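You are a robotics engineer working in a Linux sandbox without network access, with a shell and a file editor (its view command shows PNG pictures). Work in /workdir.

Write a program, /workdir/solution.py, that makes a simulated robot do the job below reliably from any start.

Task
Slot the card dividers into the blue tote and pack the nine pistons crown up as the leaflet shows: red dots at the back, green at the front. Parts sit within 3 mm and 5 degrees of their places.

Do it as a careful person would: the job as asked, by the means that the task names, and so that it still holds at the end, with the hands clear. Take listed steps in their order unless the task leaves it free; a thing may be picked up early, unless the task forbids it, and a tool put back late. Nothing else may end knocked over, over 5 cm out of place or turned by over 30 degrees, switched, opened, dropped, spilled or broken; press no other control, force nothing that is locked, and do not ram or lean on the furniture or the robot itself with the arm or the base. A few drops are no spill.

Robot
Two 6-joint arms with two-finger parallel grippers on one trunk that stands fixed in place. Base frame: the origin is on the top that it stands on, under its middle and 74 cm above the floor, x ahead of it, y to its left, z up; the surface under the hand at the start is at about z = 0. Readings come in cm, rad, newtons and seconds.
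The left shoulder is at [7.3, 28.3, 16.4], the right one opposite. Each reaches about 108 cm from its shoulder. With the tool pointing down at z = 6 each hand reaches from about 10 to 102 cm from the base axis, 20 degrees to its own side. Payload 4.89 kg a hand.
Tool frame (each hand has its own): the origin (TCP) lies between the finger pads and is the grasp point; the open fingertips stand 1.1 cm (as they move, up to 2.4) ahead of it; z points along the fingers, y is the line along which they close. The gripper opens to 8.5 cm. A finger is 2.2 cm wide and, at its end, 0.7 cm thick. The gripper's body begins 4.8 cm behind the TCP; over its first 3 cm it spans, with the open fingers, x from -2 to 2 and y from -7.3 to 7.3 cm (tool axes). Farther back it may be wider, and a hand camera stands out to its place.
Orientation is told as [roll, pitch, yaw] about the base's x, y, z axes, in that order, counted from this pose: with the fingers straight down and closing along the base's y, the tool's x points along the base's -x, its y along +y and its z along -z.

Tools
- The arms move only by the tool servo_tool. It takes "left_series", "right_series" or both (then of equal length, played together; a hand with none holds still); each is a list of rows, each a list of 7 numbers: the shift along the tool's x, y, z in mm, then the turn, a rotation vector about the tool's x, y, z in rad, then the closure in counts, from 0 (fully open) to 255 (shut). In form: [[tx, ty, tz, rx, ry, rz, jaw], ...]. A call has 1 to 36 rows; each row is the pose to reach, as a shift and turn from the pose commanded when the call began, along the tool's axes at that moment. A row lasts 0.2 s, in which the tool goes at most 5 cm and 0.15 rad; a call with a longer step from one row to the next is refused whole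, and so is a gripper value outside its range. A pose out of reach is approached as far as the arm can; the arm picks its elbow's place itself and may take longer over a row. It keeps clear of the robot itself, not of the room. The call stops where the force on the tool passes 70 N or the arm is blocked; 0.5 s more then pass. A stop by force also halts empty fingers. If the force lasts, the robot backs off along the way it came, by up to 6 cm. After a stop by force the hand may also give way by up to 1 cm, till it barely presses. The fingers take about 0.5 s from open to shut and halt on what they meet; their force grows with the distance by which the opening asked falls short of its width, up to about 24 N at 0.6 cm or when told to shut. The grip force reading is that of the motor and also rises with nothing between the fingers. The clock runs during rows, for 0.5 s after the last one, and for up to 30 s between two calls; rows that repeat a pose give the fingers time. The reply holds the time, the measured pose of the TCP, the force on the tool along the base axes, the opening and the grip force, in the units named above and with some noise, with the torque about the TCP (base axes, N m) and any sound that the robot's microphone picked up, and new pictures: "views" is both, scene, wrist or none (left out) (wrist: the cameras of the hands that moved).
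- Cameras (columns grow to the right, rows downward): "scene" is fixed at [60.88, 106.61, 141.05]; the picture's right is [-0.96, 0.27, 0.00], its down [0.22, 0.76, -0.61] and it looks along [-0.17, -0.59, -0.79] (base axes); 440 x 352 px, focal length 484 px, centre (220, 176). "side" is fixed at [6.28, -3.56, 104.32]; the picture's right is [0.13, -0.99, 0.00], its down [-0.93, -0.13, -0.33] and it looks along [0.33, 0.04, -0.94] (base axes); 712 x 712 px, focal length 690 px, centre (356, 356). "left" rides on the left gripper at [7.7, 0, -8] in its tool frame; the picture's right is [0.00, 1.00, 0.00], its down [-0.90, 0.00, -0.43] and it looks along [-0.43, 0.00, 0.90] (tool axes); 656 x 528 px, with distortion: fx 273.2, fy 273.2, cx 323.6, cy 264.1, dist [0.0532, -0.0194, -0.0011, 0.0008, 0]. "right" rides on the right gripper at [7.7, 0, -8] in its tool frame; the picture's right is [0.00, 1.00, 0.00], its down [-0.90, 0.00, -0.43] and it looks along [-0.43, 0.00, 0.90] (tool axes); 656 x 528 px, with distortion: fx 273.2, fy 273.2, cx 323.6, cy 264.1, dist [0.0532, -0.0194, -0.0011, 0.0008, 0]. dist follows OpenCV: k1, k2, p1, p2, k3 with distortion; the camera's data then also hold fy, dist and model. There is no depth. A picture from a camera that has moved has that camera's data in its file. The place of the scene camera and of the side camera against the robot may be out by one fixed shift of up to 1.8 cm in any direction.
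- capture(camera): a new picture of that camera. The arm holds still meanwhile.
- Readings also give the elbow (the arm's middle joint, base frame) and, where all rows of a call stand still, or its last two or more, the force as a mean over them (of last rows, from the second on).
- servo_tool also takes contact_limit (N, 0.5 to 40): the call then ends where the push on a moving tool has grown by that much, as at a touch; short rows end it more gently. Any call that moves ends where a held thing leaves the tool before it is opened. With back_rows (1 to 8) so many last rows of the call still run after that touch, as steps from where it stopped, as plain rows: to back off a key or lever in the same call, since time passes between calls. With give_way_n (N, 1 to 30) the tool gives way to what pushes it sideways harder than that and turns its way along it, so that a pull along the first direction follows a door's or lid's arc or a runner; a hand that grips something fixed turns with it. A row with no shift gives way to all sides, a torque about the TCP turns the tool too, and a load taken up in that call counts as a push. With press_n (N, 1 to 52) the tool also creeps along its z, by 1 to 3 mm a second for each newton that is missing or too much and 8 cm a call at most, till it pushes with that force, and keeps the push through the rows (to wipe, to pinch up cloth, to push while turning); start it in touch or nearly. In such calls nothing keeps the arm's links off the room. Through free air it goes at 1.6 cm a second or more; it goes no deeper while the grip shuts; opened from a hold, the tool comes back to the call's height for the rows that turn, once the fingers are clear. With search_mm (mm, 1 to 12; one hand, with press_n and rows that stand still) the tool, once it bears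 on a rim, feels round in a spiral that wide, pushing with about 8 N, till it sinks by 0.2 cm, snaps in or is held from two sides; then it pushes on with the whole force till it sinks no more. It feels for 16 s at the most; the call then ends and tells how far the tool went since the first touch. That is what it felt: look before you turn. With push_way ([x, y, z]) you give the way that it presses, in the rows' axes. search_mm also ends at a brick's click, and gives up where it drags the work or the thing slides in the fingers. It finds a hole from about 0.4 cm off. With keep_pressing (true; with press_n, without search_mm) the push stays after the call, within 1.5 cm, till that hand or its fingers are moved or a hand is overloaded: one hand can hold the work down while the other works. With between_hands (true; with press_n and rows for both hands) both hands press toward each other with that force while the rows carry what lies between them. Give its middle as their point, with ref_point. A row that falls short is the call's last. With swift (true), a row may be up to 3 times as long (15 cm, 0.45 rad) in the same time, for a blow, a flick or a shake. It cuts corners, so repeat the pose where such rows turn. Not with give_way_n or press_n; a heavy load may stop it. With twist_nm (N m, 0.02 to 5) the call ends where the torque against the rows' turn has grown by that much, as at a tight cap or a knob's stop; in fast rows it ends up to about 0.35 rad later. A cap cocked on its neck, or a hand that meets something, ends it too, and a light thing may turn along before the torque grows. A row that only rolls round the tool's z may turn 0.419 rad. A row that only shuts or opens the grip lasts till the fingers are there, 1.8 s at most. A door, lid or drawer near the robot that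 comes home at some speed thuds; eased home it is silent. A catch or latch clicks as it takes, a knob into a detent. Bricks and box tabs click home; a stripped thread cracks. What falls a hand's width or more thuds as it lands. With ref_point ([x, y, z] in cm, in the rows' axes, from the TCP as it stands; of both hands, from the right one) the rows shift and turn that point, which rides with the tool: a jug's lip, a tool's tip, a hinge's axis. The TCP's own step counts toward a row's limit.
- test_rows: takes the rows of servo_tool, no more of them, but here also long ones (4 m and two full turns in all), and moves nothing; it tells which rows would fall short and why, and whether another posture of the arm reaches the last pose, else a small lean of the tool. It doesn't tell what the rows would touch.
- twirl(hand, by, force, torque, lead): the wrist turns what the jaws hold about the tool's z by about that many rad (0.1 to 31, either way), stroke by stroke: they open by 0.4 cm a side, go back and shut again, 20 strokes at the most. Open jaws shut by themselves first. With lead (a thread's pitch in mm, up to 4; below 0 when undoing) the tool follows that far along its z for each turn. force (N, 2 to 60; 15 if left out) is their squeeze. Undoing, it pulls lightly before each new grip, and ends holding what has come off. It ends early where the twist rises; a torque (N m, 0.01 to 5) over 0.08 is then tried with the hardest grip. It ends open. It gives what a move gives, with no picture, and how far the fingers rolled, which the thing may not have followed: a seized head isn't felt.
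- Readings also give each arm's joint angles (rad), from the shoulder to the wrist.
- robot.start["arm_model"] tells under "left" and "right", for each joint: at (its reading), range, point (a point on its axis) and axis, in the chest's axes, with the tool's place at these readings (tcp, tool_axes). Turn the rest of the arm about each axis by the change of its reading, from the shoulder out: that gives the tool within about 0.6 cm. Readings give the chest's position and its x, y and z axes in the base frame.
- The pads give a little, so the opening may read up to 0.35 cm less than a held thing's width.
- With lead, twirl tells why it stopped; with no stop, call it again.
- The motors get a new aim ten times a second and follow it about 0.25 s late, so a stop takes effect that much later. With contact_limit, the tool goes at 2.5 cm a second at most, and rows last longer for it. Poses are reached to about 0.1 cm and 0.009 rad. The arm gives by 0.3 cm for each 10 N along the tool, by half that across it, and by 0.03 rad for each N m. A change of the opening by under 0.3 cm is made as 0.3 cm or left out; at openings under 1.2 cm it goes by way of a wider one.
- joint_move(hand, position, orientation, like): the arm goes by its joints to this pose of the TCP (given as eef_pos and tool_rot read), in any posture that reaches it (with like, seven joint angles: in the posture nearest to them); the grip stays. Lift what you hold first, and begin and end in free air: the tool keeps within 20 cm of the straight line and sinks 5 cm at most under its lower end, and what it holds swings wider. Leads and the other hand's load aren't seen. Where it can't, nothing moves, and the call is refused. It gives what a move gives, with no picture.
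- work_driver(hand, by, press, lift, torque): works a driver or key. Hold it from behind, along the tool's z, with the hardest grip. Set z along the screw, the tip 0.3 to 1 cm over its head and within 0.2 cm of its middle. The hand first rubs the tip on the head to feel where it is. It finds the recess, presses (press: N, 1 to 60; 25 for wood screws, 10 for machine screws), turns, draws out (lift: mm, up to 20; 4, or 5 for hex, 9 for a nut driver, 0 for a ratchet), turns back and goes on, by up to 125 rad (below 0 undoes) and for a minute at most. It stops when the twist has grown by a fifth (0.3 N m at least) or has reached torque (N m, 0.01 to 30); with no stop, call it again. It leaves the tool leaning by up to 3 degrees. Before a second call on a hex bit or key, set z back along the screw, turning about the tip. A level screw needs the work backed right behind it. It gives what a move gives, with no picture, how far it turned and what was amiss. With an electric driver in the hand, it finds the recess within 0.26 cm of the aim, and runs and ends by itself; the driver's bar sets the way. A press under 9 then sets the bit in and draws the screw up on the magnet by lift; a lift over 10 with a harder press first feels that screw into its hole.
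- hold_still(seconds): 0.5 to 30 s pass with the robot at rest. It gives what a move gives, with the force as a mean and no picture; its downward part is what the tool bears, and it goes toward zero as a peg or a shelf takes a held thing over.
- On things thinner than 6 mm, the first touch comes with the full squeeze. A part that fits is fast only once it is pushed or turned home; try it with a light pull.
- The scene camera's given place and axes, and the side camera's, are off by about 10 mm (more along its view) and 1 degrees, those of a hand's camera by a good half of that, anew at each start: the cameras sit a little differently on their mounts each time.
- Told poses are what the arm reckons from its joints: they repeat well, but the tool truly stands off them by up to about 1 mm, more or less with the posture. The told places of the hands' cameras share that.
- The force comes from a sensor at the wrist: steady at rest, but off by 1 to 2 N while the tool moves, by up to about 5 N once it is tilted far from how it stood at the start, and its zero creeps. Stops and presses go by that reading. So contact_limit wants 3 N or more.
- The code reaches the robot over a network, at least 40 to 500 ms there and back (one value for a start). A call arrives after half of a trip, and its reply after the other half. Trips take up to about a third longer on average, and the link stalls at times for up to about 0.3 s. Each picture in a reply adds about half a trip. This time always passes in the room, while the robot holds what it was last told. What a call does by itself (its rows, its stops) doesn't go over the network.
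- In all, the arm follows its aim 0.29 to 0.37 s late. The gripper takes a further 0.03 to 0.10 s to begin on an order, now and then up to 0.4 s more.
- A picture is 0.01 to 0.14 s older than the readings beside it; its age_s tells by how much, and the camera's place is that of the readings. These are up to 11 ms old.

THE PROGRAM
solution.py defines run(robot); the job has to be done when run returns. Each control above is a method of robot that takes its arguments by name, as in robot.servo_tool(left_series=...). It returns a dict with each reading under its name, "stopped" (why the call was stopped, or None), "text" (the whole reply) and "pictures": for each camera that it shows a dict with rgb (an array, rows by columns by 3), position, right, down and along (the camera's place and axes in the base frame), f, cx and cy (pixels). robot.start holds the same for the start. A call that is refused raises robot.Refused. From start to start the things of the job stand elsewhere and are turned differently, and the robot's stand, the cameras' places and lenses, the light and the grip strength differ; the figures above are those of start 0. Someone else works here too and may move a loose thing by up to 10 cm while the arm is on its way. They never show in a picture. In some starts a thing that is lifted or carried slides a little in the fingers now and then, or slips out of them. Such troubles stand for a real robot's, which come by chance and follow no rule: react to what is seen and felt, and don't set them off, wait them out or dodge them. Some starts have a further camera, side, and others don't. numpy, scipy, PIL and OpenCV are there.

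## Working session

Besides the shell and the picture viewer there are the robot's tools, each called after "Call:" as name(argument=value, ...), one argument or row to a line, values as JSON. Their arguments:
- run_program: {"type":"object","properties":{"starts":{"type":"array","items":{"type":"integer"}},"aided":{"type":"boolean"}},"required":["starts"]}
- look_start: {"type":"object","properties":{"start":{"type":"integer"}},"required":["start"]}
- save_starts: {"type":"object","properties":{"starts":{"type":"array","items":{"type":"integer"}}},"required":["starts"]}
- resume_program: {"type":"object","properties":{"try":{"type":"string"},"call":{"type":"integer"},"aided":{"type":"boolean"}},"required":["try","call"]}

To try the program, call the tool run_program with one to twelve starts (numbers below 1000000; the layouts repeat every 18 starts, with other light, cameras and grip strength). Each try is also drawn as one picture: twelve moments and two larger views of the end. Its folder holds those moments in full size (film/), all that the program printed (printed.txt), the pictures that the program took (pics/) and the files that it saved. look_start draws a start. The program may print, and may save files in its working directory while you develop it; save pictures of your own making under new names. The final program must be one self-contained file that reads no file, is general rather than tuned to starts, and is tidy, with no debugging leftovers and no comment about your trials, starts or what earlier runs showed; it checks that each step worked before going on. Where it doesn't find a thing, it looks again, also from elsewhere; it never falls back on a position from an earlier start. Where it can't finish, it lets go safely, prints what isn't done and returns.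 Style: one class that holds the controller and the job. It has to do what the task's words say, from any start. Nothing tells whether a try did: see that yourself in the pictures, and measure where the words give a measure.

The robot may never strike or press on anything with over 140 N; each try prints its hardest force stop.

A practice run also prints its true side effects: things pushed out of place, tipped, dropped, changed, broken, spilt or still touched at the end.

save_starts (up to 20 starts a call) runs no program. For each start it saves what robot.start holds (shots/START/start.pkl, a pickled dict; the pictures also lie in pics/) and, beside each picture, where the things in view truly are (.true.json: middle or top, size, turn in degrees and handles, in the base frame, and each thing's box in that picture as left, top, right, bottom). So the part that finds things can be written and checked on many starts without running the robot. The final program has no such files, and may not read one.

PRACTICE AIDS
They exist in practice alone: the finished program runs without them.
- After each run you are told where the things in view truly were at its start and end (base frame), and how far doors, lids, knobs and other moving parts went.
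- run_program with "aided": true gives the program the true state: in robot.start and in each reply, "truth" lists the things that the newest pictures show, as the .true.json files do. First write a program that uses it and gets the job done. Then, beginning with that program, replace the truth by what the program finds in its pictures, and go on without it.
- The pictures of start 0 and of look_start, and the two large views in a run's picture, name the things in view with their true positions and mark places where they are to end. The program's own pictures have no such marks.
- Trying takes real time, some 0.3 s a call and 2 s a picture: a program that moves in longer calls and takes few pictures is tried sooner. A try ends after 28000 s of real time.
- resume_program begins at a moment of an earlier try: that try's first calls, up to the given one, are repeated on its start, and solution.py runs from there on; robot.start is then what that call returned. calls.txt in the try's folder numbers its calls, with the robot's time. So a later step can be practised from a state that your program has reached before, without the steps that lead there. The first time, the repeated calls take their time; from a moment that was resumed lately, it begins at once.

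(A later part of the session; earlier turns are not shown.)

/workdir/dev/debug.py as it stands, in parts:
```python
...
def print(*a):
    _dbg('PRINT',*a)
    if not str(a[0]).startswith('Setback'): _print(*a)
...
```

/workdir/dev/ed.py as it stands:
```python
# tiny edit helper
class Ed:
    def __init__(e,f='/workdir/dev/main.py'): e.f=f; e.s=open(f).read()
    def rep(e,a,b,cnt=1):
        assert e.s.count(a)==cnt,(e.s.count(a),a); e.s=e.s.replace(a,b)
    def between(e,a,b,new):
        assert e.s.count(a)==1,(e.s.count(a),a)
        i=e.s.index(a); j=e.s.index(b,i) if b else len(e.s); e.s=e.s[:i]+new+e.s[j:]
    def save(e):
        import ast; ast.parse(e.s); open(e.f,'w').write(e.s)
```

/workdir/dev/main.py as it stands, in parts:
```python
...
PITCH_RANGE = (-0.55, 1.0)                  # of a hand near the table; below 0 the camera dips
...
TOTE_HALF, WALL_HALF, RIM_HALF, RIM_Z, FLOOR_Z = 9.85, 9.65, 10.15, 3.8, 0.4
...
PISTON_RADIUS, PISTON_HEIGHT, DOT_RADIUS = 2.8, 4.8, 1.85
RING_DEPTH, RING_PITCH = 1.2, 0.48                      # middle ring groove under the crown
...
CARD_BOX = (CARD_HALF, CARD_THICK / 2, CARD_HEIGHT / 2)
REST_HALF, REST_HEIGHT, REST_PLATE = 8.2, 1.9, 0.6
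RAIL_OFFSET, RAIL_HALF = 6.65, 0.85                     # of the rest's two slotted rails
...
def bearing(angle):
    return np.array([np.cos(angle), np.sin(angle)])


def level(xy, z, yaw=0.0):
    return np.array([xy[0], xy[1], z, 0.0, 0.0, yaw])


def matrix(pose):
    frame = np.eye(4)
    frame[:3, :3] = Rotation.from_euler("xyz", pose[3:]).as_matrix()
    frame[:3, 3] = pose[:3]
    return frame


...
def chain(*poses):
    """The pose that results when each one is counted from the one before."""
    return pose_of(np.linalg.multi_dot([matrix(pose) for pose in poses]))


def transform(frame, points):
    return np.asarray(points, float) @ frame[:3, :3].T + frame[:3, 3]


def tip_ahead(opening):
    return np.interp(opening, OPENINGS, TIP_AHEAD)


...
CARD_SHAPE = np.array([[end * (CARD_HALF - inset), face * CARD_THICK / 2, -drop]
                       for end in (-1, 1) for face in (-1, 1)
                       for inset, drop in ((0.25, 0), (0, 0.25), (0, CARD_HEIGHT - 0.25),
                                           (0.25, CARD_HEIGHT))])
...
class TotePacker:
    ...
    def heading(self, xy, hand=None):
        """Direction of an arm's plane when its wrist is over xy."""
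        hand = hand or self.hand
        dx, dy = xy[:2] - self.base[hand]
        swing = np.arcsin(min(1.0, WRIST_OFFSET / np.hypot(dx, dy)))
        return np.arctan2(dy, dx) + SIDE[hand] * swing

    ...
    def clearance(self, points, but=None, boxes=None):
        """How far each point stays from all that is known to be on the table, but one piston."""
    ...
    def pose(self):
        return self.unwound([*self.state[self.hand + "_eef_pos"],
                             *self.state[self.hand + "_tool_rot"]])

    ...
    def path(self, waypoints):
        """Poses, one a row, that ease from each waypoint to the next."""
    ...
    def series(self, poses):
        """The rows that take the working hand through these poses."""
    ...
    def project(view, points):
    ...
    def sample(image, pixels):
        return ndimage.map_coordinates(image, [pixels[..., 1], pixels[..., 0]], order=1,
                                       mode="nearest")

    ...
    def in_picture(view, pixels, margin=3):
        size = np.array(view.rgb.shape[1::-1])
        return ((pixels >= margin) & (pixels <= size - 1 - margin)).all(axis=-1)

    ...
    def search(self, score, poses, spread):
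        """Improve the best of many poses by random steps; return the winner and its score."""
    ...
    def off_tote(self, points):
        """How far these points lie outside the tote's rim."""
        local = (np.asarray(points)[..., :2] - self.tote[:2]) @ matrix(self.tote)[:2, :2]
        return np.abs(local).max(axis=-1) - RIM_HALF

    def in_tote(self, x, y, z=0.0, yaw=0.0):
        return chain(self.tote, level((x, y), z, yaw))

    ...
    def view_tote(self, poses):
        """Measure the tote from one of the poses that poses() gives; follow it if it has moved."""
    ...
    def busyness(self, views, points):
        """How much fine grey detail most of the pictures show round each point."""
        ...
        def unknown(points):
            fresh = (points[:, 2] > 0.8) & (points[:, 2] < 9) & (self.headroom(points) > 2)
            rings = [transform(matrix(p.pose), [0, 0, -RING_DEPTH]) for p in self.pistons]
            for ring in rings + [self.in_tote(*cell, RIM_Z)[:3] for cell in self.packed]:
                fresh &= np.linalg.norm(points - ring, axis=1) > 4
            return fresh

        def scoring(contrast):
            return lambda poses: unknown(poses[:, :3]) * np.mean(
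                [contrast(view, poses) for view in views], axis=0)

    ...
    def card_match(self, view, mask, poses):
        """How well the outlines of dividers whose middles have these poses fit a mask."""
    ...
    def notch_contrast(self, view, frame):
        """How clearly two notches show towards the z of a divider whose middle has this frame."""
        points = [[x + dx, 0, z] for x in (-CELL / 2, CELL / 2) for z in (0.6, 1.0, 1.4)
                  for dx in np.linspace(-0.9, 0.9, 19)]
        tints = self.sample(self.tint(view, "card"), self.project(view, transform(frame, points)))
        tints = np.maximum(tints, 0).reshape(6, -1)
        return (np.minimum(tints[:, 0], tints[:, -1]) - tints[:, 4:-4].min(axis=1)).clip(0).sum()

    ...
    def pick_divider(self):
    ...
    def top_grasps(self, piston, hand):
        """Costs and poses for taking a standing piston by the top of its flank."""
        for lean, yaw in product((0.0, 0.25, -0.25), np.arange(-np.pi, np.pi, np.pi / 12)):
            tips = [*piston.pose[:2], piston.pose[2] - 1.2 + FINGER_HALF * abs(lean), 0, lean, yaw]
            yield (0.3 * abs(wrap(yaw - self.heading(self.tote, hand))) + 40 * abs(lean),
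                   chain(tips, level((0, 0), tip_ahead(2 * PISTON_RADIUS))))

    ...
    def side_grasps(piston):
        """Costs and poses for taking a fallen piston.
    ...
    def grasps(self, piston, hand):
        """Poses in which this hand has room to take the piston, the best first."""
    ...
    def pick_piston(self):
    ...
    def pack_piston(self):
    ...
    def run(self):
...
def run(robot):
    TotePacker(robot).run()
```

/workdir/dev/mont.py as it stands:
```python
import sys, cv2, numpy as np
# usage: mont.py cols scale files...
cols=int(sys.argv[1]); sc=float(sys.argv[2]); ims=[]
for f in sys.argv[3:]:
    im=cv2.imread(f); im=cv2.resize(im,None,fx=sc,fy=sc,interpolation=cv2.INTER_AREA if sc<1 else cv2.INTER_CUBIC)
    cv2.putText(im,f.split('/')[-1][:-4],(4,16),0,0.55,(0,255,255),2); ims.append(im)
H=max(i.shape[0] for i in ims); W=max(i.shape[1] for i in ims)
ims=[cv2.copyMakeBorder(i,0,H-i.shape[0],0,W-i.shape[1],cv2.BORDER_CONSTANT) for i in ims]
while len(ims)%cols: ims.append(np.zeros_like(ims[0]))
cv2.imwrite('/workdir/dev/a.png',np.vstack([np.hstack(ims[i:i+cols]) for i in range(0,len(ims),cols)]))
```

```bash
cd /workdir && cat > /tmp/p.py <<'E'
import sys; sys.path.insert(0,'/workdir/dev')
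from ed import Ed
e=Ed()
e.rep("""            boxes += [(matrix(chain(self.rest, level((x, 0), 0.0))), (RAIL_HALF, REST_HALF, REST_HEIGHT))
                      for x in (-RAIL_OFFSET, RAIL_OFFSET)]
""","""            boxes += [(matrix(chain(self.rest, level((x, 0), 0.0))),
                       (RAIL_HALF, REST_HALF, REST_HEIGHT)) for x in (-RAIL_OFFSET, RAIL_OFFSET)]
""")
e.rep("""                    reached = np.linalg.norm((way - self.pose()) * [1, 1, 1, 20, 20, 20], axis=1).argmin()
                    self.state = self.robot.servo_tool(
                        **self.series(self.path([way[max(0, reached - 4)]])))
""","""                    gaps = np.linalg.norm((way - self.pose()) * [1, 1, 1, 20, 20, 20], axis=1)
                    self.state = self.robot.servo_tool(
                        **self.series(self.path([way[max(0, gaps.argmin() - 4)]])))
""")
e.rep("""        points = (poses[:, :3] + np.arange(-3, 4)[:, None, None] * RING_PITCH / 2 * axes
                  + PISTON_RADIUS * (np.cos(arc) * np.cross(sideways, axes) + np.sin(arc) * sideways))
""","""        outward = np.cos(arc) * np.cross(sideways, axes) + np.sin(arc) * sideways
        points = (poses[:, :3] + np.arange(-3, 4)[:, None, None] * RING_PITCH / 2 * axes
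                  + PISTON_RADIUS * outward)
""")
e.rep("""        spots = spots[np.argsort(-self.busyness(views, spots) * unknown(spots))[:8000]].repeat(8, axis=0)
""","""        likeliest = np.argsort(-self.busyness(views, spots) * unknown(spots))[:8000]
        spots = spots[likeliest].repeat(8, axis=0)
""")
e.rep("self.search(scoring(self.ring_contrast), seeds, [0.6, 0.6, 0.6, 0.15, 0.15, 0.15])","self.search(scoring(self.ring_contrast), seeds, [0.6] * 3 + [0.15] * 3)")
e.rep("""        mouth, hollow = self.search(scoring(self.mouth_contrast), seeds[::3], [0.4, 0.4, 0.1, 0, 0, 0])
""","""        mouth, hollow = self.search(scoring(self.mouth_contrast), seeds[::3],
                                    [0.4, 0.4, 0.1, 0, 0, 0])
""")
e.rep("""                if self.rest is None or (np.abs((middle - self.rest[:2]) @ matrix(self.rest)[:2, :2])
                                         > [1.5, REST_HALF - width / 2]).any():
""","""                if self.rest is None or np.any(
                        np.abs((middle - self.rest[:2]) @ matrix(self.rest)[:2, :2])
                        > [1.5, REST_HALF - width / 2]):
""")
e.rep("""                bare = self.in_picture(view, pixels) & (self.sample(view.hsv[..., 1], pixels) < 0.055)
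                if bare.mean() < 0.6:
""","""                bare = self.sample(view.hsv[..., 1], pixels) < 0.055
                if (bare & self.in_picture(view, pixels)).mean() < 0.6:
""")
e.rep("""                hull = cv2.convexHull(np.int32(self.project(view, transform(frame, CARD_SHAPE)).round()))
""","""                corners = self.project(view, transform(frame, CARD_SHAPE))
                hull = cv2.convexHull(np.int32(corners.round()))
""")
e.rep("""            soft = [cv2.GaussianBlur(mask, (0, 0), 1.2) for mask in masks]
            inside = sum(self.sample(mask, self.project(view, spots)) for view, mask in zip(views, soft))
""","""            blurred = [(view, cv2.GaussianBlur(mask, (0, 0), 1.2))
                       for view, mask in zip(views, masks)]
            inside = sum(self.sample(mask, self.project(view, spots)) for view, mask in blurred)
""")
e.rep("[self.card_match(view, mask, poses) for view, mask in zip(views, soft)], axis=0),","[self.card_match(view, mask, poses) for view, mask in blurred], axis=0),")
e.rep("""            found.append(max([matrix(pose), matrix(chain(pose, [0, 0, 0, np.pi, 0, 0]))],
                             key=lambda frame: sum(self.notch_contrast(view, frame) for view in views)))
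""","""            frames = [matrix(pose), matrix(chain(pose, [0, 0, 0, np.pi, 0, 0]))]
            found.append(max(frames, key=lambda frame: sum(
                self.notch_contrast(view, frame) for view in views)))
""")
e.rep("""        for share, push, depth in ((0, -0.3, -2.0), (0, -0.3, bite), (0.05, 0.15, bite),
                                   (0.35, 0.3, bite), (0.7, 0.3, bite), (1, 0.0, min(2.6, 3 * bite))):
""","""        for share, push, depth in ((0, -0.3, -2.0), (0, -0.3, bite), (0.05, 0.15, bite),
                                   (0.35, 0.3, bite), (0.7, 0.3, bite),
                                   (1, 0.0, min(2.6, 3 * bite))):
""")
e.rep("""            room = min(self.clearance(entry, boxes=boxes + [(card, CARD_BOX)]).min() + 0.1,
                       self.clearance(later, boxes=boxes).min(), entry[:, 2].min(), later[:, 2].min())
            if room > 0.1:
                yield (0.1 * abs(along + 1) - 3 * lean - 2 * (shove == 0) - 0.6 * bite - 3 * min(room, 0.3),
                       opening, poses, edge)
""","""            room = min(self.clearance(entry, boxes=boxes + [(card, CARD_BOX)]).min() + 0.1,
                       self.clearance(later, boxes=boxes).min(), *entry[:, 2], *later[:, 2])
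            if room > 0.1:
                merit = 3 * lean + 2 * (shove == 0) + 0.6 * bite + 3 * min(room, 0.3)
                yield 0.1 * abs(along + 1) - merit, opening, poses, edge
""")
e.rep("""        for spin, flip, pitch, (depth, back) in product(spins, (0, np.pi), np.linspace(*PITCH_RANGE, 7),
                                                        ((1.7, 0.7), (0.7, 1.5))):
""","""        for spin, flip, pitch, (depth, back) in product(
                spins, (0, np.pi), np.linspace(*PITCH_RANGE, 7), ((1.7, 0.7), (0.7, 1.5))):
""")
e.rep("""        for cost, grasp in self.top_grasps(piston, hand) if piston.colour else self.side_grasps(piston):
""","""        candidates = self.top_grasps(piston, hand) if piston.colour else self.side_grasps(piston)
        for cost, grasp in candidates:
""")
e.rep("""                    rank = (failures, colour and abs(grasps[0][4]) > 0.1, crowded, hand != self.hand,
                            self.off_tote(xy))
""","""                    leaning = colour is not None and abs(grasps[0][4]) > 0.1
                    rank = (failures, leaning, crowded, hand != self.hand, self.off_tote(xy))
""")
e.rep("""        poses.sort(key=lambda pose: np.linalg.norm(pose[:2] - here[:2]) + 4 * abs(pose[5] - here[5]))
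""","""        poses.sort(key=lambda p: np.linalg.norm(p[:2] - here[:2]) + 4 * abs(p[5] - here[5]))
""")
e.rep("""        free.sort(key=lambda cell: -np.linalg.norm(self.in_tote(*cell)[:2] - self.held.taken_at[:2]))
""","""        source = self.held.taken_at[:2]
        free.sort(key=lambda cell: -np.linalg.norm(self.in_tote(*cell)[:2] - source))
""")
e.rep("""        poses = [self.in_tote(*cell, RIM_Z + 0.5 + tip_ahead(2 * PISTON_RADIUS), (k + 0.5) * np.pi / 2)
                 for k in range(4)]
""","""        z = RIM_Z + 0.5 + tip_ahead(2 * PISTON_RADIUS)
        poses = [self.in_tote(*cell, z, (k + 0.5) * np.pi / 2) for k in range(4)]
""")
e.rep("""        for side in (1, -1):
            view, _ = self.view_tote(lambda: [
                level(self.tote[:2] + 4 * bearing(yaw), 23.0, yaw)
                for yaw in self.heading(self.tote) + side * np.array([1.5, 2.0, 1.0, 2.5, 0.5, 0.0])])
""","""        for turns in np.outer((1, -1), (1.5, 2.0, 1.0, 2.5, 0.5, 0.0)):
            view, _ = self.view_tote(lambda: [level(self.tote[:2] + 4 * bearing(yaw), 23.0, yaw)
                                              for yaw in self.heading(self.tote) + turns])
""")
e.rep("""    def pick_divider(self):
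""","""    def pick_divider(self):
        \"\"\"Lift out of the rest a divider whose notches point the way that the next slot needs.\"\"\"
""")
e.rep("""    def pick_piston(self):
""","""    def pick_piston(self):
        \"\"\"Take the next piston, after a last look that it is still where it was.\"\"\"
""")
e.rep("""    def pack_piston(self):
""","""    def pack_piston(self):
        \"\"\"Lower the held piston into a free cell of its row, and see that it stands there.\"\"\"
""")
e.rep("""    def run(self):
""","""    def run(self):
        \"\"\"Take step after step, recovering from setbacks, till the job is done or stuck.\"\"\"
""")
e.save()
E
python /tmp/p.py && awk 'length>100{print FILENAME": "FNR}' dev/main.py; cp dev/main.py dev/main_v6.py; cp dev/main.py solution.py; md5sum solution.py; wc -l solution.py
```

```text
04e8010245b753cf1830b173940a6b24  solution.py
1535 solution.py
```

```bash
cd /workdir && python - <<'E'
import sys; sys.path.insert(0,'/workdir/dev')
from ed import Ed
e=Ed()
e.rep("""                       self.clearance(later, boxes=boxes).min(), *entry[:, 2], *later[:, 2])
""","""                       self.clearance(later, boxes=boxes).min(), np.r_[entry, later][:, 2].min())
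""")
e.save()
E
cp dev/main.py dev/main_v6.py; cp dev/main.py solution.py; md5sum solution.py; ls runs/037_start45 runs/037_start45/film
```

```text
15d4a6fbe4a144fd932d3eda4b442db8  solution.py
runs/037_start45:
calls.txt
debug.txt
film
film.png
log.pkl
pics
printed.txt
snaps.pkl
solution.py

runs/037_start45/film:
00_0s.png
01_28s.png
02_63s.png
03_87s.png
04_113s.png
05_163s.png
06_207s.png
07_298s.png
08_377s.png
09_467s.png
10_645s.png
11_692s.png
```

Call:
run_program(
  starts=[1001,1002,1003,1004,1005,1006,1007,1008,1009,1010,1011,1012],
)

```text
start 1001: the program ran to its end; ended at 716 s after 356 calls; force stops 0; side effects: none; picture: runs/044_start1001/film.png
truly, at the start (base frame, cm): blue piston tote middle [34.6, -1.0, 1.9], turned -86.0 degrees; card divider middle [34.9, 25.8, 2.3], turned -90.0 degrees; card divider middle [34.9, 22.2, 2.3], turned -90.0 degrees; card divider middle [34.9, 18.6, 2.3], turned -90.0 degrees; card divider middle [34.9, 15.0, 2.3], turned -90.0 degrees; red-dot piston middle [16.3, -12.4, 2.4], turned -120.0 degrees; red-dot piston middle [39.7, 35.0, 2.4], turned -59.0 degrees; red-dot piston middle [18.5, -29.7, 2.4], turned 27.0 degrees; yellow-dot piston middle [36.7, -26.0, 2.4], turned 68.0 degrees; yellow-dot piston middle [46.5, -16.5, 2.4], turned 98.0 degrees; yellow-dot piston middle [18.6, 28.9, 2.4], turned 121.0 degrees; green-dot piston middle [36.7, -17.5, 2.4], turned -169.0 degrees; green-dot piston middle [49.3, -30.9, 2.4], turned -118.0 degrees; green-dot piston middle [28.2, -26.9, 2.4], turned -76.0 degrees; tote leaflet middle [61.9, 2.1, 13.3], turned -93.0 degrees; divider rest middle [34.9, 20.4, 1.0], turned -90.0 degrees
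truly, at the end (base frame, cm): blue piston tote middle [34.5, -1.1, 1.9], turned -87.0 degrees; card divider middle [37.7, -0.8, 2.1], turned 3.0 degrees; card divider middle [31.3, -1.3, 2.1], turned 3.0 degrees; card divider middle [34.3, 2.2, 2.1], turned -87.0 degrees; card divider middle [34.7, -4.2, 2.1], turned -87.0 degrees; red-dot piston middle [40.5, 5.7, 2.8], turned -116.0 degrees; red-dot piston middle [41.3, -7.0, 2.8], turned -52.0 degrees; red-dot piston middle [40.8, -0.7, 2.8], turned 30.0 degrees; yellow-dot piston middle [34.5, -1.1, 2.8], turned 72.0 degrees; yellow-dot piston middle [34.1, 5.3, 2.8], turned 101.0 degrees; yellow-dot piston middle [34.9, -7.5, 2.8], turned 128.0 degrees; green-dot piston middle [27.7, 4.9, 2.8], turned -166.0 degrees; green-dot piston middle [28.0, -1.5, 2.8], turned -119.0 degrees; green-dot piston middle [28.5, -7.9, 2.8], turned -72.0 degrees; tote leaflet middle [61.9, 2.1, 13.3], turned -93.0 degrees; divider rest middle [34.9, 20.4, 1.0], turned -89.0 degrees
Setback: a move was cut short (stopped in row 5 (left hand): the held thing left the tool; the commanded pose is now the measured one).
Done: four dividers are slotted and nine pistons are packed.

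start 1002: the program ran to its end; ended at 756 s after 356 calls; force stops 0; side effects: none; picture: runs/044_start1002/film.png
truly, at the start (base frame, cm): blue piston tote middle [26.3, 5.5, 1.9], turned -91.0 degrees; card divider middle [29.7, 30.9, 2.3], turned -90.0 degrees; card divider middle [29.7, 27.3, 2.3], turned -90.0 degrees; card divider middle [29.7, 23.7, 2.3], turned -90.0 degrees; card divider middle [29.7, 20.1, 2.3], turned -90.0 degrees; red-dot piston middle [12.8, -12.2, 2.4], turned -119.0 degrees; red-dot piston middle [39.3, 39.2, 2.4], turned -25.0 degrees; red-dot piston middle [10.7, -27.8, 2.4], turned -5.0 degrees; yellow-dot piston middle [31.7, -21.5, 2.4], turned 51.0 degrees; yellow-dot piston middle [40.2, -18.6, 2.4], turned 86.0 degrees; yellow-dot piston middle [26.7, 43.7, 2.4], turned 149.0 degrees; green-dot piston middle [27.6, -11.5, 2.4], turned 94.0 degrees; green-dot piston middle [41.4, -30.9, 2.4], turned -156.0 degrees; green-dot piston middle [20.9, -25.6, 2.4], turned -85.0 degrees; tote leaflet middle [55.9, 0.8, 13.3], turned -92.0 degrees; divider rest middle [29.7, 25.5, 1.0], turned -90.0 degrees
truly, at the end (base frame, cm): blue piston tote middle [26.3, 5.4, 1.9], turned -91.0 degrees; card divider middle [29.5, 5.3, 2.1], turned -1.0 degrees; card divider middle [23.1, 5.5, 2.1], turned -1.0 degrees; card divider middle [26.4, 8.6, 2.1], turned -91.0 degrees; card divider middle [26.2, 2.2, 2.1], turned -91.0 degrees; red-dot piston middle [32.8, 11.6, 2.8], turned 179.0 degrees; red-dot piston middle [32.5, -1.2, 2.8], turned -26.0 degrees; red-dot piston middle [32.7, 5.2, 2.8], turned 53.0 degrees; yellow-dot piston middle [26.2, 5.4, 2.8], turned 50.0 degrees; yellow-dot piston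 middle [26.4, 11.8, 2.8], turned 86.0 degrees; yellow-dot piston middle [26.1, -1.0, 2.8], turned 145.0 degrees; green-dot piston middle [20.0, 12.0, 2.8], turned 93.0 degrees; green-dot piston middle [19.9, 5.5, 2.8], turned -157.0 degrees; green-dot piston middle [19.7, -0.9, 2.8], turned -87.0 degrees; tote leaflet middle [55.9, 0.8, 13.3], turned -92.0 degrees; divider rest middle [29.7, 25.7, 1.0], turned -90.0 degrees
Setback: a move was cut short (stopped in row 5 (left hand): the held thing left the tool; the commanded pose is now the measured one).
Done: four dividers are slotted and nine pistons are packed.

start 1003: the program ran to its end; ended at 670 s after 332 calls; force stops 0; side effects: none; picture: runs/044_start1003/film.png
truly, at the start (base frame, cm): blue piston tote middle [29.2, -0.3, 1.9], turned -86.0 degrees; card divider middle [29.7, 25.9, 2.3], turned -90.0 degrees; card divider middle [29.7, 22.3, 2.3], turned -90.0 degrees; card divider middle [29.7, 18.7, 2.3], turned -90.0 degrees; card divider middle [29.7, 15.1, 2.3], turned -90.0 degrees; red-dot piston middle [19.9, -16.2, 2.4], turned -75.0 degrees; red-dot piston middle [40.3, 34.2, 2.4], turned -60.0 degrees; red-dot piston middle [13.5, -26.7, 2.4], turned -21.0 degrees; yellow-dot piston middle [42.0, -27.4, 2.4], turned 47.0 degrees; yellow-dot piston middle [40.0, -16.4, 2.4], turned 96.0 degrees; yellow-dot piston middle [23.2, 37.2, 2.4], turned 151.0 degrees; green-dot piston middle [32.0, -18.6, 2.4], turned -174.0 degrees; green-dot piston middle [20.2, -39.1, 2.4], turned -124.0 degrees; green-dot piston middle [31.0, -28.8, 2.4], turned -97.0 degrees; tote leaflet middle [56.4, 3.4, 13.3], turned -90.0 degrees; divider rest middle [29.7, 20.5,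 1.0], turned -90.0 degrees
truly, at the end (base frame, cm): blue piston tote middle [29.0, -0.2, 1.9], turned -86.0 degrees; card divider middle [32.2, -0.1, 2.1], turned 4.0 degrees; card divider middle [25.8, -0.4, 2.1], turned -176.0 degrees; card divider middle [28.8, 3.0, 2.1], turned -86.0 degrees; card divider middle [29.2, -3.4, 2.1], turned -86.0 degrees; red-dot piston middle [35.1, 6.5, 2.8], turned -70.0 degrees; red-dot piston middle [35.8, -6.2, 2.8], turned -56.0 degrees; red-dot piston middle [35.4, 0.1, 2.8], turned -18.0 degrees; yellow-dot piston middle [29.1, -0.2, 2.8], turned 51.0 degrees; yellow-dot piston middle [28.7, 6.2, 2.8], turned 99.0 degrees; yellow-dot piston middle [29.4, -6.6, 2.8], turned 155.0 degrees; green-dot piston middle [22.2, 5.8, 2.8], turned -170.0 degrees; green-dot piston middle [23.1, -7.1, 2.8], turned 2.0 degrees; green-dot piston middle [22.6, -0.6, 2.8], turned -93.0 degrees; tote leaflet middle [56.4, 3.4, 13.3], turned -90.0 degrees; divider rest middle [29.7, 20.6, 1.0], turned -89.0 degrees
Done: four dividers are slotted and nine pistons are packed.

start 1004: the program ran to its end; ended at 655 s after 332 calls; force stops 0; side effects: none; picture: runs/044_start1004/film.png
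truly, at the start (base frame, cm): blue piston tote middle [31.3, 0.1, 1.9], turned -90.0 degrees; card divider middle [28.1, 25.6, 2.3], turned -91.0 degrees; card divider middle [28.0, 22.0, 2.3], turned -91.0 degrees; card divider middle [27.9, 18.4, 2.3], turned -91.0 degrees; card divider middle [27.8, 14.8, 2.3], turned -91.0 degrees; red-dot piston middle [15.4, -15.3, 2.4], turned -100.0 degrees; red-dot piston middle [42.4, 32.2, 2.4], turned -28.0 degrees; red-dot piston middle [19.7, -28.5, 2.4], turned -88.0 degrees; yellow-dot piston middle [36.7, -26.5, 2.4], turned 51.0 degrees; yellow-dot piston middle [46.0, -19.5, 2.4], turned -120.0 degrees; yellow-dot piston middle [31.6, 38.3, 2.4], turned -51.0 degrees; green-dot piston middle [35.2, -17.4, 2.4], turned -164.0 degrees; green-dot piston middle [27.7, -41.5, 2.4], turned -153.0 degrees; green-dot piston middle [27.7, -26.5, 2.4], turned -74.0 degrees; tote leaflet middle [61.1, 1.5, 13.3], turned -90.0 degrees; divider rest middle [28.0, 20.2, 1.0], turned -91.0 degrees
truly, at the end (base frame, cm): blue piston tote middle [31.2, 0.0, 1.9], turned -90.0 degrees; card divider middle [34.4, 0.0, 2.1], turned 0.0 degrees; card divider middle [28.0, 0.0, 2.1], turned 0.0 degrees; card divider middle [31.2, 3.2, 2.1], turned -90.0 degrees; card divider middle [31.2, -3.2, 2.1], turned -90.0 degrees; red-dot piston middle [37.5, 6.5, 2.8], turned -115.0 degrees; red-dot piston middle [37.6, -6.4, 2.8], turned -28.0 degrees; red-dot piston middle [37.6, 0.0, 2.8], turned -89.0 degrees; yellow-dot piston middle [31.2, 0.0, 2.8], turned 52.0 degrees; yellow-dot piston middle [31.2, 6.5, 2.8], turned -120.0 degrees; yellow-dot piston middle [31.2, -6.4, 2.8], turned -50.0 degrees; green-dot piston middle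 [24.7, 6.4, 2.8], turned -164.0 degrees; green-dot piston middle [24.8, -6.5, 2.8], turned -153.0 degrees; green-dot piston middle [24.8, 0.0, 2.8], turned -74.0 degrees; tote leaflet middle [61.1, 1.5, 13.3], turned -90.0 degrees; divider rest middle [28.0, 20.1, 1.0], turned -92.0 degrees
Done: four dividers are slotted and nine pistons are packed.

start 1005: the program ran to its end; ended at 659 s after 332 calls; force stops 0; side effects: none; picture: runs/044_start1005/film.png
truly, at the start (base frame, cm): 
truly, at the end (base frame, cm): blue piston tote middle [27.7, -1.8, 1.9], turned -85.0 degrees; card divider middle [30.9, -1.5, 2.1], turned 5.0 degrees; card divider middle [24.5, -2.1, 2.1], turned -176.0 degrees; card divider middle [27.4, 1.4, 2.1], turned -85.0 degrees; card divider middle [27.9, -5.0, 2.1], turned -85.0 degrees; red-dot piston middle [33.6, 5.1, 2.8], turned -85.0 degrees; red-dot piston middle [34.6, -7.7, 2.8], turned -54.0 degrees; red-dot piston middle [34.0, -1.3, 2.8], turned 15.0 degrees; yellow-dot piston middle [27.7, -1.8, 2.8], turned 78.0 degrees; yellow-dot piston middle [27.2, 4.5, 2.8], turned 88.0 degrees; yellow-dot piston middle [28.2, -8.2, 2.8], turned 160.0 degrees; green-dot piston middle [20.8, 4.1, 2.8], turned -171.0 degrees; green-dot piston middle [21.3, -2.3, 2.8], turned -36.0 degrees; green-dot piston middle [21.8, -8.7, 2.8], turned -79.0 degrees; tote leaflet middle [60.9, 5.3, 13.3], turned -92.0 degrees; divider rest middle [30.5, 18.9, 1.0], turned -92.0 degrees
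Done: four dividers are slotted and nine pistons are packed.

start 1006: the program ran to its end; ended at 651 s after 324 calls; force stops 0; side effects: none; picture: runs/044_start1006/film.png
truly, at the start (base frame, cm): blue piston tote middle [30.5, 0.0, 1.9], turned -91.0 degrees; card divider middle [34.7, 25.9, 2.3], turned -90.0 degrees; card divider middle [34.7, 22.3, 2.3], turned -90.0 degrees; card divider middle [34.7, 18.7, 2.3], turned -90.0 degrees; card divider middle [34.7, 15.1, 2.3], turned -90.0 degrees; red-dot piston middle [20.3, -15.4, 2.4], turned -65.0 degrees; red-dot piston middle [47.0, 35.9, 2.4], turned -15.0 degrees; red-dot piston middle [16.4, -25.1, 2.4], turned 33.0 degrees; yellow-dot piston middle [36.7, -26.5, 2.4], turned 51.0 degrees; yellow-dot piston middle [45.5, -22.9, 2.4], turned -101.0 degrees; yellow-dot piston middle [24.7, 34.1, 2.4], turned -177.0 degrees; green-dot piston middle [36.1, -17.0, 2.4], turned -146.0 degrees; green-dot piston middle [27.1, -35.9, 2.4], turned -156.0 degrees; green-dot piston middle [25.9, -25.5, 2.4], turned -67.0 degrees; tote leaflet middle [61.2, -7.0, 13.3], turned -88.0 degrees; divider rest middle [34.7, 20.5, 1.0], turned -90.0 degrees
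truly, at the end (base frame, cm): blue piston tote middle [30.4, 0.1, 1.9], turned -91.0 degrees; card divider middle [33.7, 0.0, 2.1], turned 179.0 degrees; card divider middle [27.2, 0.2, 2.1], turned 179.0 degrees; card divider middle [30.5, 3.3, 2.1], turned -91.0 degrees; card divider middle [30.4, -3.1, 2.1], turned -91.0 degrees; red-dot piston middle [37.0, 6.4, 2.8], turned -68.0 degrees; red-dot piston middle [36.7, -6.4, 2.8], turned -16.0 degrees; red-dot piston middle [36.8, 0.0, 2.8], turned 32.0 degrees; yellow-dot piston middle [30.4, 0.1, 2.8], turned 50.0 degrees; yellow-dot piston middle [30.6, 6.5, 2.8], turned -103.0 degrees; yellow-dot piston middle [30.3, -6.3, 2.8], turned -179.0 degrees; green-dot piston middle [24.2, 6.7, 2.8], turned -147.0 degrees; green-dot piston middle [23.9, -6.1, 2.8], turned -157.0 degrees; green-dot piston middle [24.0, 0.3, 2.8], turned -68.0 degrees; divider rest middle [34.7, 20.2, 1.0], turned -89.0 degrees; tote leaflet middle [61.2, -7.0, 13.3], turned -88.0 degrees
Done: four dividers are slotted and nine pistons are packed.

start 1007: the program ran to its end; ended at 658 s after 340 calls; force stops 0; side effects: none; picture: runs/044_start1007/film.png
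truly, at the start (base frame, cm): blue piston tote middle [36.3, -0.6, 1.9], turned -90.0 degrees; card divider middle [34.7, 25.9, 2.3], turned -90.0 degrees; card divider middle [34.7, 22.3, 2.3], turned -90.0 degrees; card divider middle [34.7, 18.7, 2.3], turned -90.0 degrees; card divider middle [34.7, 15.1, 2.3], turned -90.0 degrees; red-dot piston middle [20.7, -8.8, 2.4], turned -107.0 degrees; red-dot piston middle [43.1, 35.6, 2.4], turned -51.0 degrees; red-dot piston middle [19.4, -35.6, 2.4], turned -11.0 degrees; yellow-dot piston middle [37.0, -26.3, 2.4], turned 50.0 degrees; yellow-dot piston middle [47.6, -20.7, 2.4], turned 122.0 degrees; yellow-dot piston middle [28.7, 38.8, 2.4], turned 155.0 degrees; green-dot piston middle [31.0, -17.1, 2.4], turned -155.0 degrees; green-dot piston middle [46.7, -32.5, 2.4], turned -103.0 degrees; green-dot piston middle [19.4, -21.2, 2.4], turned -77.0 degrees; tote leaflet middle [63.6, -1.0, 13.3], turned -90.0 degrees; divider rest middle [34.7, 20.5, 1.0], turned -90.0 degrees
truly, at the end (base frame, cm): blue piston tote middle [36.1, -0.5, 1.9], turned -90.0 degrees; card divider middle [39.3, -0.5, 2.1], turned -180.0 degrees; card divider middle [32.9, -0.5, 2.1], turned -180.0 degrees; card divider middle [36.1, 2.7, 2.1], turned -90.0 degrees; card divider middle [36.1, -3.7, 2.1], turned -90.0 degrees; red-dot piston middle [42.5, 5.9, 2.8], turned -108.0 degrees; red-dot piston middle [42.4, -6.9, 2.8], turned -54.0 degrees; red-dot piston middle [42.4, -0.5, 2.8], turned 94.0 degrees; yellow-dot piston middle [36.1, -0.5, 2.8], turned 51.0 degrees; yellow-dot piston middle [36.1, 5.9, 2.8], turned 122.0 degrees; yellow-dot piston middle [36.1, -6.9, 2.8], turned 156.0 degrees; green-dot piston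 middle [29.7, 5.9, 2.8], turned -155.0 degrees; green-dot piston middle [29.7, -0.5, 2.8], turned -103.0 degrees; green-dot piston middle [29.6, -6.9, 2.8], turned -77.0 degrees; divider rest middle [34.7, 20.7, 1.0], turned -91.0 degrees; tote leaflet middle [63.6, -1.0, 13.3], turned -90.0 degrees
Setback: a finger met something on its way down.
Done: four dividers are slotted and nine pistons are packed.

start 1008: the program ran to its end; ended at 622 s after 324 calls; force stops 0; side effects: none; picture: runs/044_start1008/film.png
truly, at the start (base frame, cm): blue piston tote middle [28.2, -0.1, 1.9], turned -86.0 degrees; card divider middle [34.7, 25.9, 2.3], turned -90.0 degrees; card divider middle [34.7, 22.3, 2.3], turned -90.0 degrees; card divider middle [34.7, 18.7, 2.3], turned -90.0 degrees; card divider middle [34.7, 15.1, 2.3], turned -90.0 degrees; red-dot piston middle [19.1, -16.8, 2.4], turned -51.0 degrees; red-dot piston middle [43.2, 37.4, 2.4], turned -43.0 degrees; red-dot piston middle [25.4, -39.9, 2.4], turned -14.0 degrees; yellow-dot piston middle [36.7, -26.5, 2.4], turned 51.0 degrees; yellow-dot piston middle [44.9, -8.9, 2.4], turned 81.0 degrees; yellow-dot piston middle [30.6, 35.5, 2.4], turned -102.0 degrees; green-dot piston middle [35.6, -17.0, 2.4], turned -146.0 degrees; green-dot piston middle [49.1, -35.6, 2.4], turned -95.0 degrees; green-dot piston middle [20.3, -27.8, 2.4], turned 93.0 degrees; tote leaflet middle [62.8, -3.9, 13.3], turned -92.0 degrees; divider rest middle [34.7, 20.5, 1.0], turned -90.0 degrees
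truly, at the end (base frame, cm): blue piston tote middle [28.1, 0.0, 1.9], turned -85.0 degrees; card divider middle [31.3, 0.3, 2.1], turned -175.0 degrees; card divider middle [24.9, -0.2, 2.1], turned -175.0 degrees; card divider middle [27.9, 3.2, 2.1], turned -85.0 degrees; card divider middle [28.4, -3.2, 2.1], turned -85.0 degrees; red-dot piston middle [34.0, 6.9, 2.8], turned -46.0 degrees; red-dot piston middle [35.0, -5.8, 2.8], turned -38.0 degrees; red-dot piston middle [34.5, 0.5, 2.8], turned -10.0 degrees; yellow-dot piston middle [28.1, 0.0, 2.8], turned 56.0 degrees; yellow-dot piston middle [27.6, 6.4, 2.8], turned 86.0 degrees; yellow-dot piston middle [28.6, -6.3, 2.8], turned -97.0 degrees; green-dot piston middle [21.2, 5.8, 2.8], turned -142.0 degrees; green-dot piston middle [21.8, -0.5, 2.8], turned -91.0 degrees; green-dot piston middle [22.2, -6.9, 2.8], turned 98.0 degrees; divider rest middle [34.7, 21.0, 1.0], turned -89.0 degrees; tote leaflet middle [62.8, -3.9, 13.3], turned -92.0 degrees
Done: four dividers are slotted and nine pistons are packed.

start 1009: the program ran to its end; ended at 613 s after 324 calls; force stops 0; side effects: none; picture: runs/044_start1009/film.png
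truly, at the start (base frame, cm): blue piston tote middle [33.3, 4.5, 1.9], turned -81.0 degrees; card divider middle [34.7, 30.9, 2.3], turned -90.0 degrees; card divider middle [34.7, 27.3, 2.3], turned -90.0 degrees; card divider middle [34.7, 23.7, 2.3], turned -90.0 degrees; card divider middle [34.7, 20.1, 2.3], turned -90.0 degrees; red-dot piston middle [19.7, -14.1, 2.4], turned -87.0 degrees; red-dot piston middle [42.0, 41.6, 2.4], turned -107.0 degrees; red-dot piston middle [17.9, -32.5, 2.4], turned 64.0 degrees; yellow-dot piston middle [36.7, -21.5, 2.4], turned 51.0 degrees; yellow-dot piston middle [47.9, -17.7, 2.4], turned 102.0 degrees; yellow-dot piston middle [32.0, 41.5, 2.4], turned 22.0 degrees; green-dot piston middle [37.7, -11.6, 2.4], turned -169.0 degrees; green-dot piston middle [47.1, -29.9, 2.4], turned -127.0 degrees; green-dot piston middle [20.7, -23.6, 2.4], turned -100.0 degrees; divider rest middle [34.7, 25.5, 1.0], turned -90.0 degrees; tote leaflet middle [62.7, 3.4, 13.3], turned -91.0 degrees
truly, at the end (base frame, cm): blue piston tote middle [33.2, 4.6, 1.9], turned -81.0 degrees; card divider middle [36.4, 5.1, 2.1], turned -171.0 degrees; card divider middle [30.1, 4.1, 2.1], turned -171.0 degrees; card divider middle [32.7, 7.7, 2.1], turned -81.0 degrees; card divider middle [33.7, 1.4, 2.1], turned -81.0 degrees; red-dot piston middle [38.6, 11.9, 2.8], turned -93.0 degrees; red-dot piston middle [40.5, -0.8, 2.8], turned -113.0 degrees; red-dot piston middle [39.6, 5.6, 2.8], turned 72.0 degrees; yellow-dot piston middle [33.3, 4.6, 2.8], turned 45.0 degrees; yellow-dot piston middle [32.2, 10.9, 2.8], turned 96.0 degrees; yellow-dot piston middle [34.3, -1.8, 2.8], turned 32.0 degrees; green-dot piston middle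 [26.0, 9.9, 2.8], turned -160.0 degrees; green-dot piston middle [26.9, 3.6, 2.8], turned -118.0 degrees; green-dot piston middle [28.0, -2.7, 2.8], turned -106.0 degrees; tote leaflet middle [62.7, 3.4, 13.3], turned -91.0 degrees; divider rest middle [34.7, 25.6, 1.0], turned -90.0 degrees
Done: four dividers are slotted and nine pistons are packed.

start 1010: the program ran to its end; ended at 699 s after 349 calls; force stops 0; side effects: none; picture: runs/044_start1010/film.png
truly, at the start (base frame, cm): blue piston tote middle [28.7, -4.8, 1.9], turned -89.0 degrees; card divider middle [29.7, 20.9, 2.3], turned -90.0 degrees; card divider middle [29.7, 17.3, 2.3], turned -90.0 degrees; card divider middle [29.7, 13.7, 2.3], turned -90.0 degrees; card divider middle [29.7, 10.1, 2.3], turned -90.0 degrees; red-dot piston middle [20.2, -21.6, 2.4], turned 123.0 degrees; red-dot piston middle [35.7, 29.2, 2.4], turned -58.0 degrees; red-dot piston middle [20.6, -42.5, 2.4], turned 16.0 degrees; yellow-dot piston middle [31.7, -31.5, 2.4], turned 51.0 degrees; yellow-dot piston middle [40.8, -27.5, 2.4], turned 86.0 degrees; yellow-dot piston middle [11.2, 28.3, 2.4], turned 134.0 degrees; green-dot piston middle [31.8, -21.5, 2.4], turned -165.0 degrees; green-dot piston middle [32.8, -43.5, 2.4], turned -109.0 degrees; green-dot piston middle [9.4, -18.9, 2.4], turned -43.0 degrees; tote leaflet middle [55.7, -2.7, 13.3], turned -90.0 degrees; divider rest middle [29.7, 15.5, 1.0], turned -90.0 degrees
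truly, at the end (base frame, cm): blue piston tote middle [28.6, -4.8, 1.9], turned -89.0 degrees; card divider middle [31.8, -4.7, 2.1], turned -179.0 degrees; card divider middle [25.4, -4.8, 2.1], turned -179.0 degrees; card divider middle [28.6, -1.6, 2.1], turned -89.0 degrees; card divider middle [28.7, -8.0, 2.1], turned -89.0 degrees; red-dot piston middle [35.0, 1.7, 2.8], turned 119.0 degrees; red-dot piston middle [35.2, -11.1, 2.8], turned -57.0 degrees; red-dot piston middle [35.0, -4.7, 2.8], turned 92.0 degrees; yellow-dot piston middle [28.6, -4.8, 2.8], turned 51.0 degrees; yellow-dot piston middle [28.5, 1.6, 2.8], turned 86.0 degrees; yellow-dot piston middle [28.7, -11.2, 2.8], turned 76.0 degrees; green-dot piston middle [22.1, 1.5, 2.8], turned -164.0 degrees; green-dot piston middle [22.3, -11.3, 2.8], turned -108.0 degrees; green-dot piston middle [22.3, -4.8, 2.8], turned -57.0 degrees; tote leaflet middle [55.7, -2.7, 13.3], turned -90.0 degrees
Setback: the fingers did not close on the part.
Done: four dividers are slotted and nine pistons are packed.

start 1011: the program ran to its end; ended at 757 s after 339 calls; force stops 0; side effects: none; picture: runs/044_start1011/film.png
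truly, at the start (base frame, cm): blue piston tote middle [28.8, -0.9, 1.9], turned -85.0 degrees; card divider middle [33.8, 25.5, 2.3], turned -90.0 degrees; card divider middle [33.8, 21.9, 2.3], turned -90.0 degrees; card divider middle [33.8, 18.3, 2.3], turned -90.0 degrees; card divider middle [33.8, 14.7, 2.3], turned -90.0 degrees; red-dot piston middle [27.2, -16.5, 2.4], turned -89.0 degrees; red-dot piston middle [38.8, 37.2, 2.4], turned -71.0 degrees; red-dot piston middle [14.9, -26.5, 2.4], turned -20.0 degrees; yellow-dot piston middle [36.7, -26.5, 2.4], turned 51.0 degrees; yellow-dot piston middle [46.6, -21.9, 2.4], turned 92.0 degrees; yellow-dot piston middle [24.3, 38.5, 2.4], turned 119.0 degrees; green-dot piston middle [38.5, -16.6, 2.4], turned -170.0 degrees; green-dot piston middle [26.0, -36.6, 2.4], turned -108.0 degrees; green-dot piston middle [23.4, -25.4, 2.4], turned -84.0 degrees; tote leaflet middle [60.3, 7.6, 13.3], turned -90.0 degrees; divider rest middle [33.8, 20.1, 1.0], turned -90.0 degrees
truly, at the end (base frame, cm): blue piston tote middle [28.7, -0.8, 1.9], turned -85.0 degrees; card divider middle [31.9, -0.5, 2.1], turned -175.0 degrees; card divider middle [25.5, -1.2, 2.1], turned -175.0 degrees; card divider middle [28.4, 2.3, 2.1], turned -85.0 degrees; card divider middle [29.0, -4.0, 2.1], turned -85.0 degrees; red-dot piston middle [34.5, 6.1, 2.8], turned -85.0 degrees; red-dot piston middle [35.6, -6.6, 2.8], turned -68.0 degrees; red-dot piston middle [35.2, -0.3, 2.8], turned -16.0 degrees; yellow-dot piston middle [28.8, -0.9, 2.8], turned 56.0 degrees; yellow-dot piston middle [28.2, 5.6, 2.8], turned -143.0 degrees; yellow-dot piston middle [29.2, -7.3, 2.8], turned 125.0 degrees; green-dot piston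 middle [21.8, 4.9, 2.8], turned -165.0 degrees; green-dot piston middle [22.8, -7.7, 2.8], turned -103.0 degrees; green-dot piston middle [22.4, -1.4, 2.8], turned -76.0 degrees; tote leaflet middle [60.3, 7.6, 13.3], turned -90.0 degrees; divider rest middle [33.8, 20.0, 1.0], turned -90.0 degrees
Setback: a finger met something on its way down.
Done: four dividers are slotted and nine pistons are packed.

start 1012: the program ran to its end; ended at 1201 s after 520 calls; force stops 0; side effects: none; picture: runs/044_start1012/film.png
truly, at the start (base frame, cm): blue piston tote middle [31.7, -6.7, 1.9], turned -97.0 degrees; card divider middle [29.4, 20.1, 2.3], turned -89.0 degrees; card divider middle [29.5, 16.5, 2.3], turned -89.0 degrees; card divider middle [29.6, 12.9, 2.3], turned -89.0 degrees; card divider middle [29.7, 9.3, 2.3], turned -89.0 degrees; red-dot piston middle [13.2, -18.8, 2.4], turned -105.0 degrees; red-dot piston middle [39.0, 31.1, 2.4], turned -63.0 degrees; red-dot piston middle [12.8, -29.1, 2.4], turned -30.0 degrees; yellow-dot piston middle [36.6, -32.7, 2.4], turned 59.0 degrees; yellow-dot piston middle [40.2, -23.1, 2.4], turned 96.0 degrees; yellow-dot piston middle [11.1, 26.0, 2.4], turned 155.0 degrees; green-dot piston middle [31.0, -23.9, 2.4], turned -180.0 degrees; green-dot piston middle [23.7, -41.2, 2.4], turned 155.0 degrees; green-dot piston middle [24.4, -32.5, 2.4], turned -95.0 degrees; tote leaflet middle [56.8, 0.3, 13.3], turned -87.0 degrees; divider rest middle [29.5, 14.7, 1.0], turned -89.0 degrees
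truly, at the end (base frame, cm): blue piston tote middle [31.6, -6.6, 1.9], turned -97.0 degrees; card divider middle [34.8, -7.0, 2.1], turned 173.0 degrees; card divider middle [28.4, -6.2, 2.1], turned 173.0 degrees; card divider middle [31.9, -3.4, 2.1], turned -97.0 degrees; card divider middle [31.1, -9.7, 2.1], turned -97.0 degrees; red-dot piston middle [38.6, -1.1, 2.8], turned -112.0 degrees; red-dot piston middle [37.0, -13.8, 2.8], turned -70.0 degrees; red-dot piston middle [37.9, -7.3, 2.8], turned 24.0 degrees; yellow-dot piston middle [31.6, -6.7, 2.8], turned 52.0 degrees; yellow-dot piston middle [32.4, -0.3, 2.8], turned 89.0 degrees; yellow-dot piston middle [30.7, -12.9, 2.8], turned 163.0 degrees; green-dot piston middle [26.0, 0.6, 2.8], turned -175.0 degrees; green-dot piston middle [24.4, -12.2, 2.8], turned 162.0 degrees; green-dot piston middle [25.2, -5.8, 2.8], turned 152.0 degrees; tote leaflet middle [56.8, 0.3, 13.3], turned -87.0 degrees; divider rest middle [29.5, 14.5, 1.0], turned -88.0 degrees
Setback: a move was cut short (stopped in row 5 (left hand): the held thing left the tool; the commanded pose is now the measured one).
Setback: a move was cut short (stopped in row 5 (left hand): the held thing left the tool; the commanded pose is now the measured one).
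Setback: the divider jammed.
Setback: a move was cut short (stopped in row 6 (left hand): the held thing left the tool; the commanded pose is now the measured one).
Setback: a move was cut short (stopped in row 6 (right hand): the held thing left the tool; the commanded pose is now the measured one).
Setback: a move was cut short (stopped in row 6 (left hand): the held thing left the tool; the commanded pose is now the measured one).
Done: four dividers are slotted and nine pistons are packed.
```

```bash
cd /workdir && cat > dev/judge.py <<'E'
# lines: start tote(x y yaw) | 4 cards (x y) | 9 pistons (x y) in the order r r r y y y g g g
import sys,numpy as np
for l in sys.stdin:
    if not l.strip(): continue
    a=np.array(l.replace('|',' ').split(),float); s,t,yaw=int(a[0]),a[1:3],np.radians(a[3]+90)
    R=np.array([[np.cos(yaw),-np.sin(yaw)],[np.sin(yaw),np.cos(yaw)]]); P=(a[4:].reshape(-1,2)-t)@R
    c=[min(np.linalg.norm(p-q) for q in ((3.2,0),(-3.2,0),(0,3.2),(0,-3.2))) for p in P[:4]]
    cells=[(x,6.4*np.round(p[1]/6.4)) for p,x in zip(P[4:],np.repeat([6.4,0,-6.4],3))]
    e=np.linalg.norm(P[4:]-cells,axis=1)
    print(s,'worst divider %.2f, worst piston %.2f cm, cells filled %d'%(max(c),e.max(),len(set(cells))))
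E
python dev/judge.py <<'E'
1001 34.5 -1.1 -87 | 37.7 -0.8 31.3 -1.3 34.3 2.2 34.7 -4.2 | 40.5 5.7 41.3 -7.0 40.8 -0.7 34.5 -1.1 34.1 5.3 34.9 -7.5 27.7 4.9 28.0 -1.5 28.5 -7.9
1002 26.3 5.4 -91 | 29.5 5.3 23.1 5.5 26.4 8.6 26.2 2.2 | 32.8 11.6 32.5 -1.2 32.7 5.2 26.2 5.4 26.4 11.8 26.1 -1.0 20.0 12.0 19.9 5.5 19.7 -0.9
1003 29.0 -0.2 -86 | 32.2 -0.1 25.8 -0.4 28.8 3.0 29.2 -3.4 | 35.1 6.5 35.8 -6.2 35.4 0.1 29.1 -0.2 28.7 6.2 29.4 -6.6 22.2 5.8 23.1 -7.1 22.6 -0.6
1004 31.2 0.0 -90 | 34.4 0 28.0 0 31.2 3.2 31.2 -3.2 | 37.5 6.5 37.6 -6.4 37.6 0 31.2 0 31.2 6.5 31.2 -6.4 24.7 6.4 24.8 -6.5 24.8 0
1005 27.7 -1.8 -85 | 30.9 -1.5 24.5 -2.1 27.4 1.4 27.9 -5.0 | 33.6 5.1 34.6 -7.7 34.0 -1.3 27.7 -1.8 27.2 4.5 28.2 -8.2 20.8 4.1 21.3 -2.3 21.8 -8.7
1006 30.4 0.1 -91 | 33.7 0 27.2 0.2 30.5 3.3 30.4 -3.1 | 37.0 6.4 36.7 -6.4 36.8 0 30.4 0.1 30.6 6.5 30.3 -6.3 24.2 6.7 23.9 -6.1 24.0 0.3
1007 36.1 -0.5 -90 | 39.3 -0.5 32.9 -0.5 36.1 2.7 36.1 -3.7 | 42.5 5.9 42.4 -6.9 42.4 -0.5 36.1 -0.5 36.1 5.9 36.1 -6.9 29.7 5.9 29.7 -0.5 29.6 -6.9
1008 28.1 0 -85 | 31.3 0.3 24.9 -0.2 27.9 3.2 28.4 -3.2 | 34.0 6.9 35.0 -5.8 34.5 0.5 28.1 0 27.6 6.4 28.6 -6.3 21.2 5.8 21.8 -0.5 22.2 -6.9
1009 33.2 4.6 -81 | 36.4 5.1 30.1 4.1 32.7 7.7 33.7 1.4 | 38.6 11.9 40.5 -0.8 39.6 5.6 33.3 4.6 32.2 10.9 34.3 -1.8 26.0 9.9 26.9 3.6 28.0 -2.7
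1010 28.6 -4.8 -89 | 31.8 -4.7 25.4 -4.8 28.6 -1.6 28.7 -8.0 | 35.0 1.7 35.2 -11.1 35.0 -4.7 28.6 -4.8 28.5 1.6 28.7 -11.2 22.1 1.5 22.3 -11.3 22.3 -4.8
1011 28.7 -0.8 -85 | 31.9 -0.5 25.5 -1.2 28.4 2.3 29.0 -4.0 | 34.5 6.1 35.6 -6.6 35.2 -0.3 28.8 -0.9 28.2 5.6 29.2 -7.3 21.8 4.9 22.8 -7.7 22.4 -1.4
1012 31.6 -6.6 -97 | 34.8 -7.0 28.4 -6.2 31.9 -3.4 31.1 -9.7 | 38.6 -1.1 37.0 -13.8 37.9 -7.3 31.6 -6.7 32.4 -0.3 30.7 -12.9 26.0 0.6 24.4 -12.2 25.2 -5.8
E
python dev/mont.py 4 0.62 $(for s in 1001 1002 1003 1004 1005 1006 1007 1008 1009 1010 1011 1012; do f=$(ls runs/044_start$s/pics/*.png | sort -t/ -k4 -n | tail -1); cp $f /tmp/s$s.png; echo /tmp/s$s.png; done)
```

```text
1001 worst divider 0.13, worst piston 0.17 cm, cells filled 9
1002 worst divider 0.04, worst piston 0.12 cm, cells filled 9
1003 worst divider 0.12, worst piston 0.21 cm, cells filled 9
1004 worst divider 0.00, worst piston 0.14 cm, cells filled 9
1005 worst divider 0.08, worst piston 0.10 cm, cells filled 9
1006 worst divider 0.11, worst piston 0.12 cm, cells filled 9
1007 worst divider 0.00, worst piston 0.10 cm, cells filled 9
1008 worst divider 0.08, worst piston 0.10 cm, cells filled 9
1009 worst divider 0.06, worst piston 0.13 cm, cells filled 9
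1010 worst divider 0.06, worst piston 0.15 cm, cells filled 9
1011 worst divider 0.12, worst piston 0.14 cm, cells filled 9
1012 worst divider 0.13, worst piston 0.19 cm, cells filled 9
```

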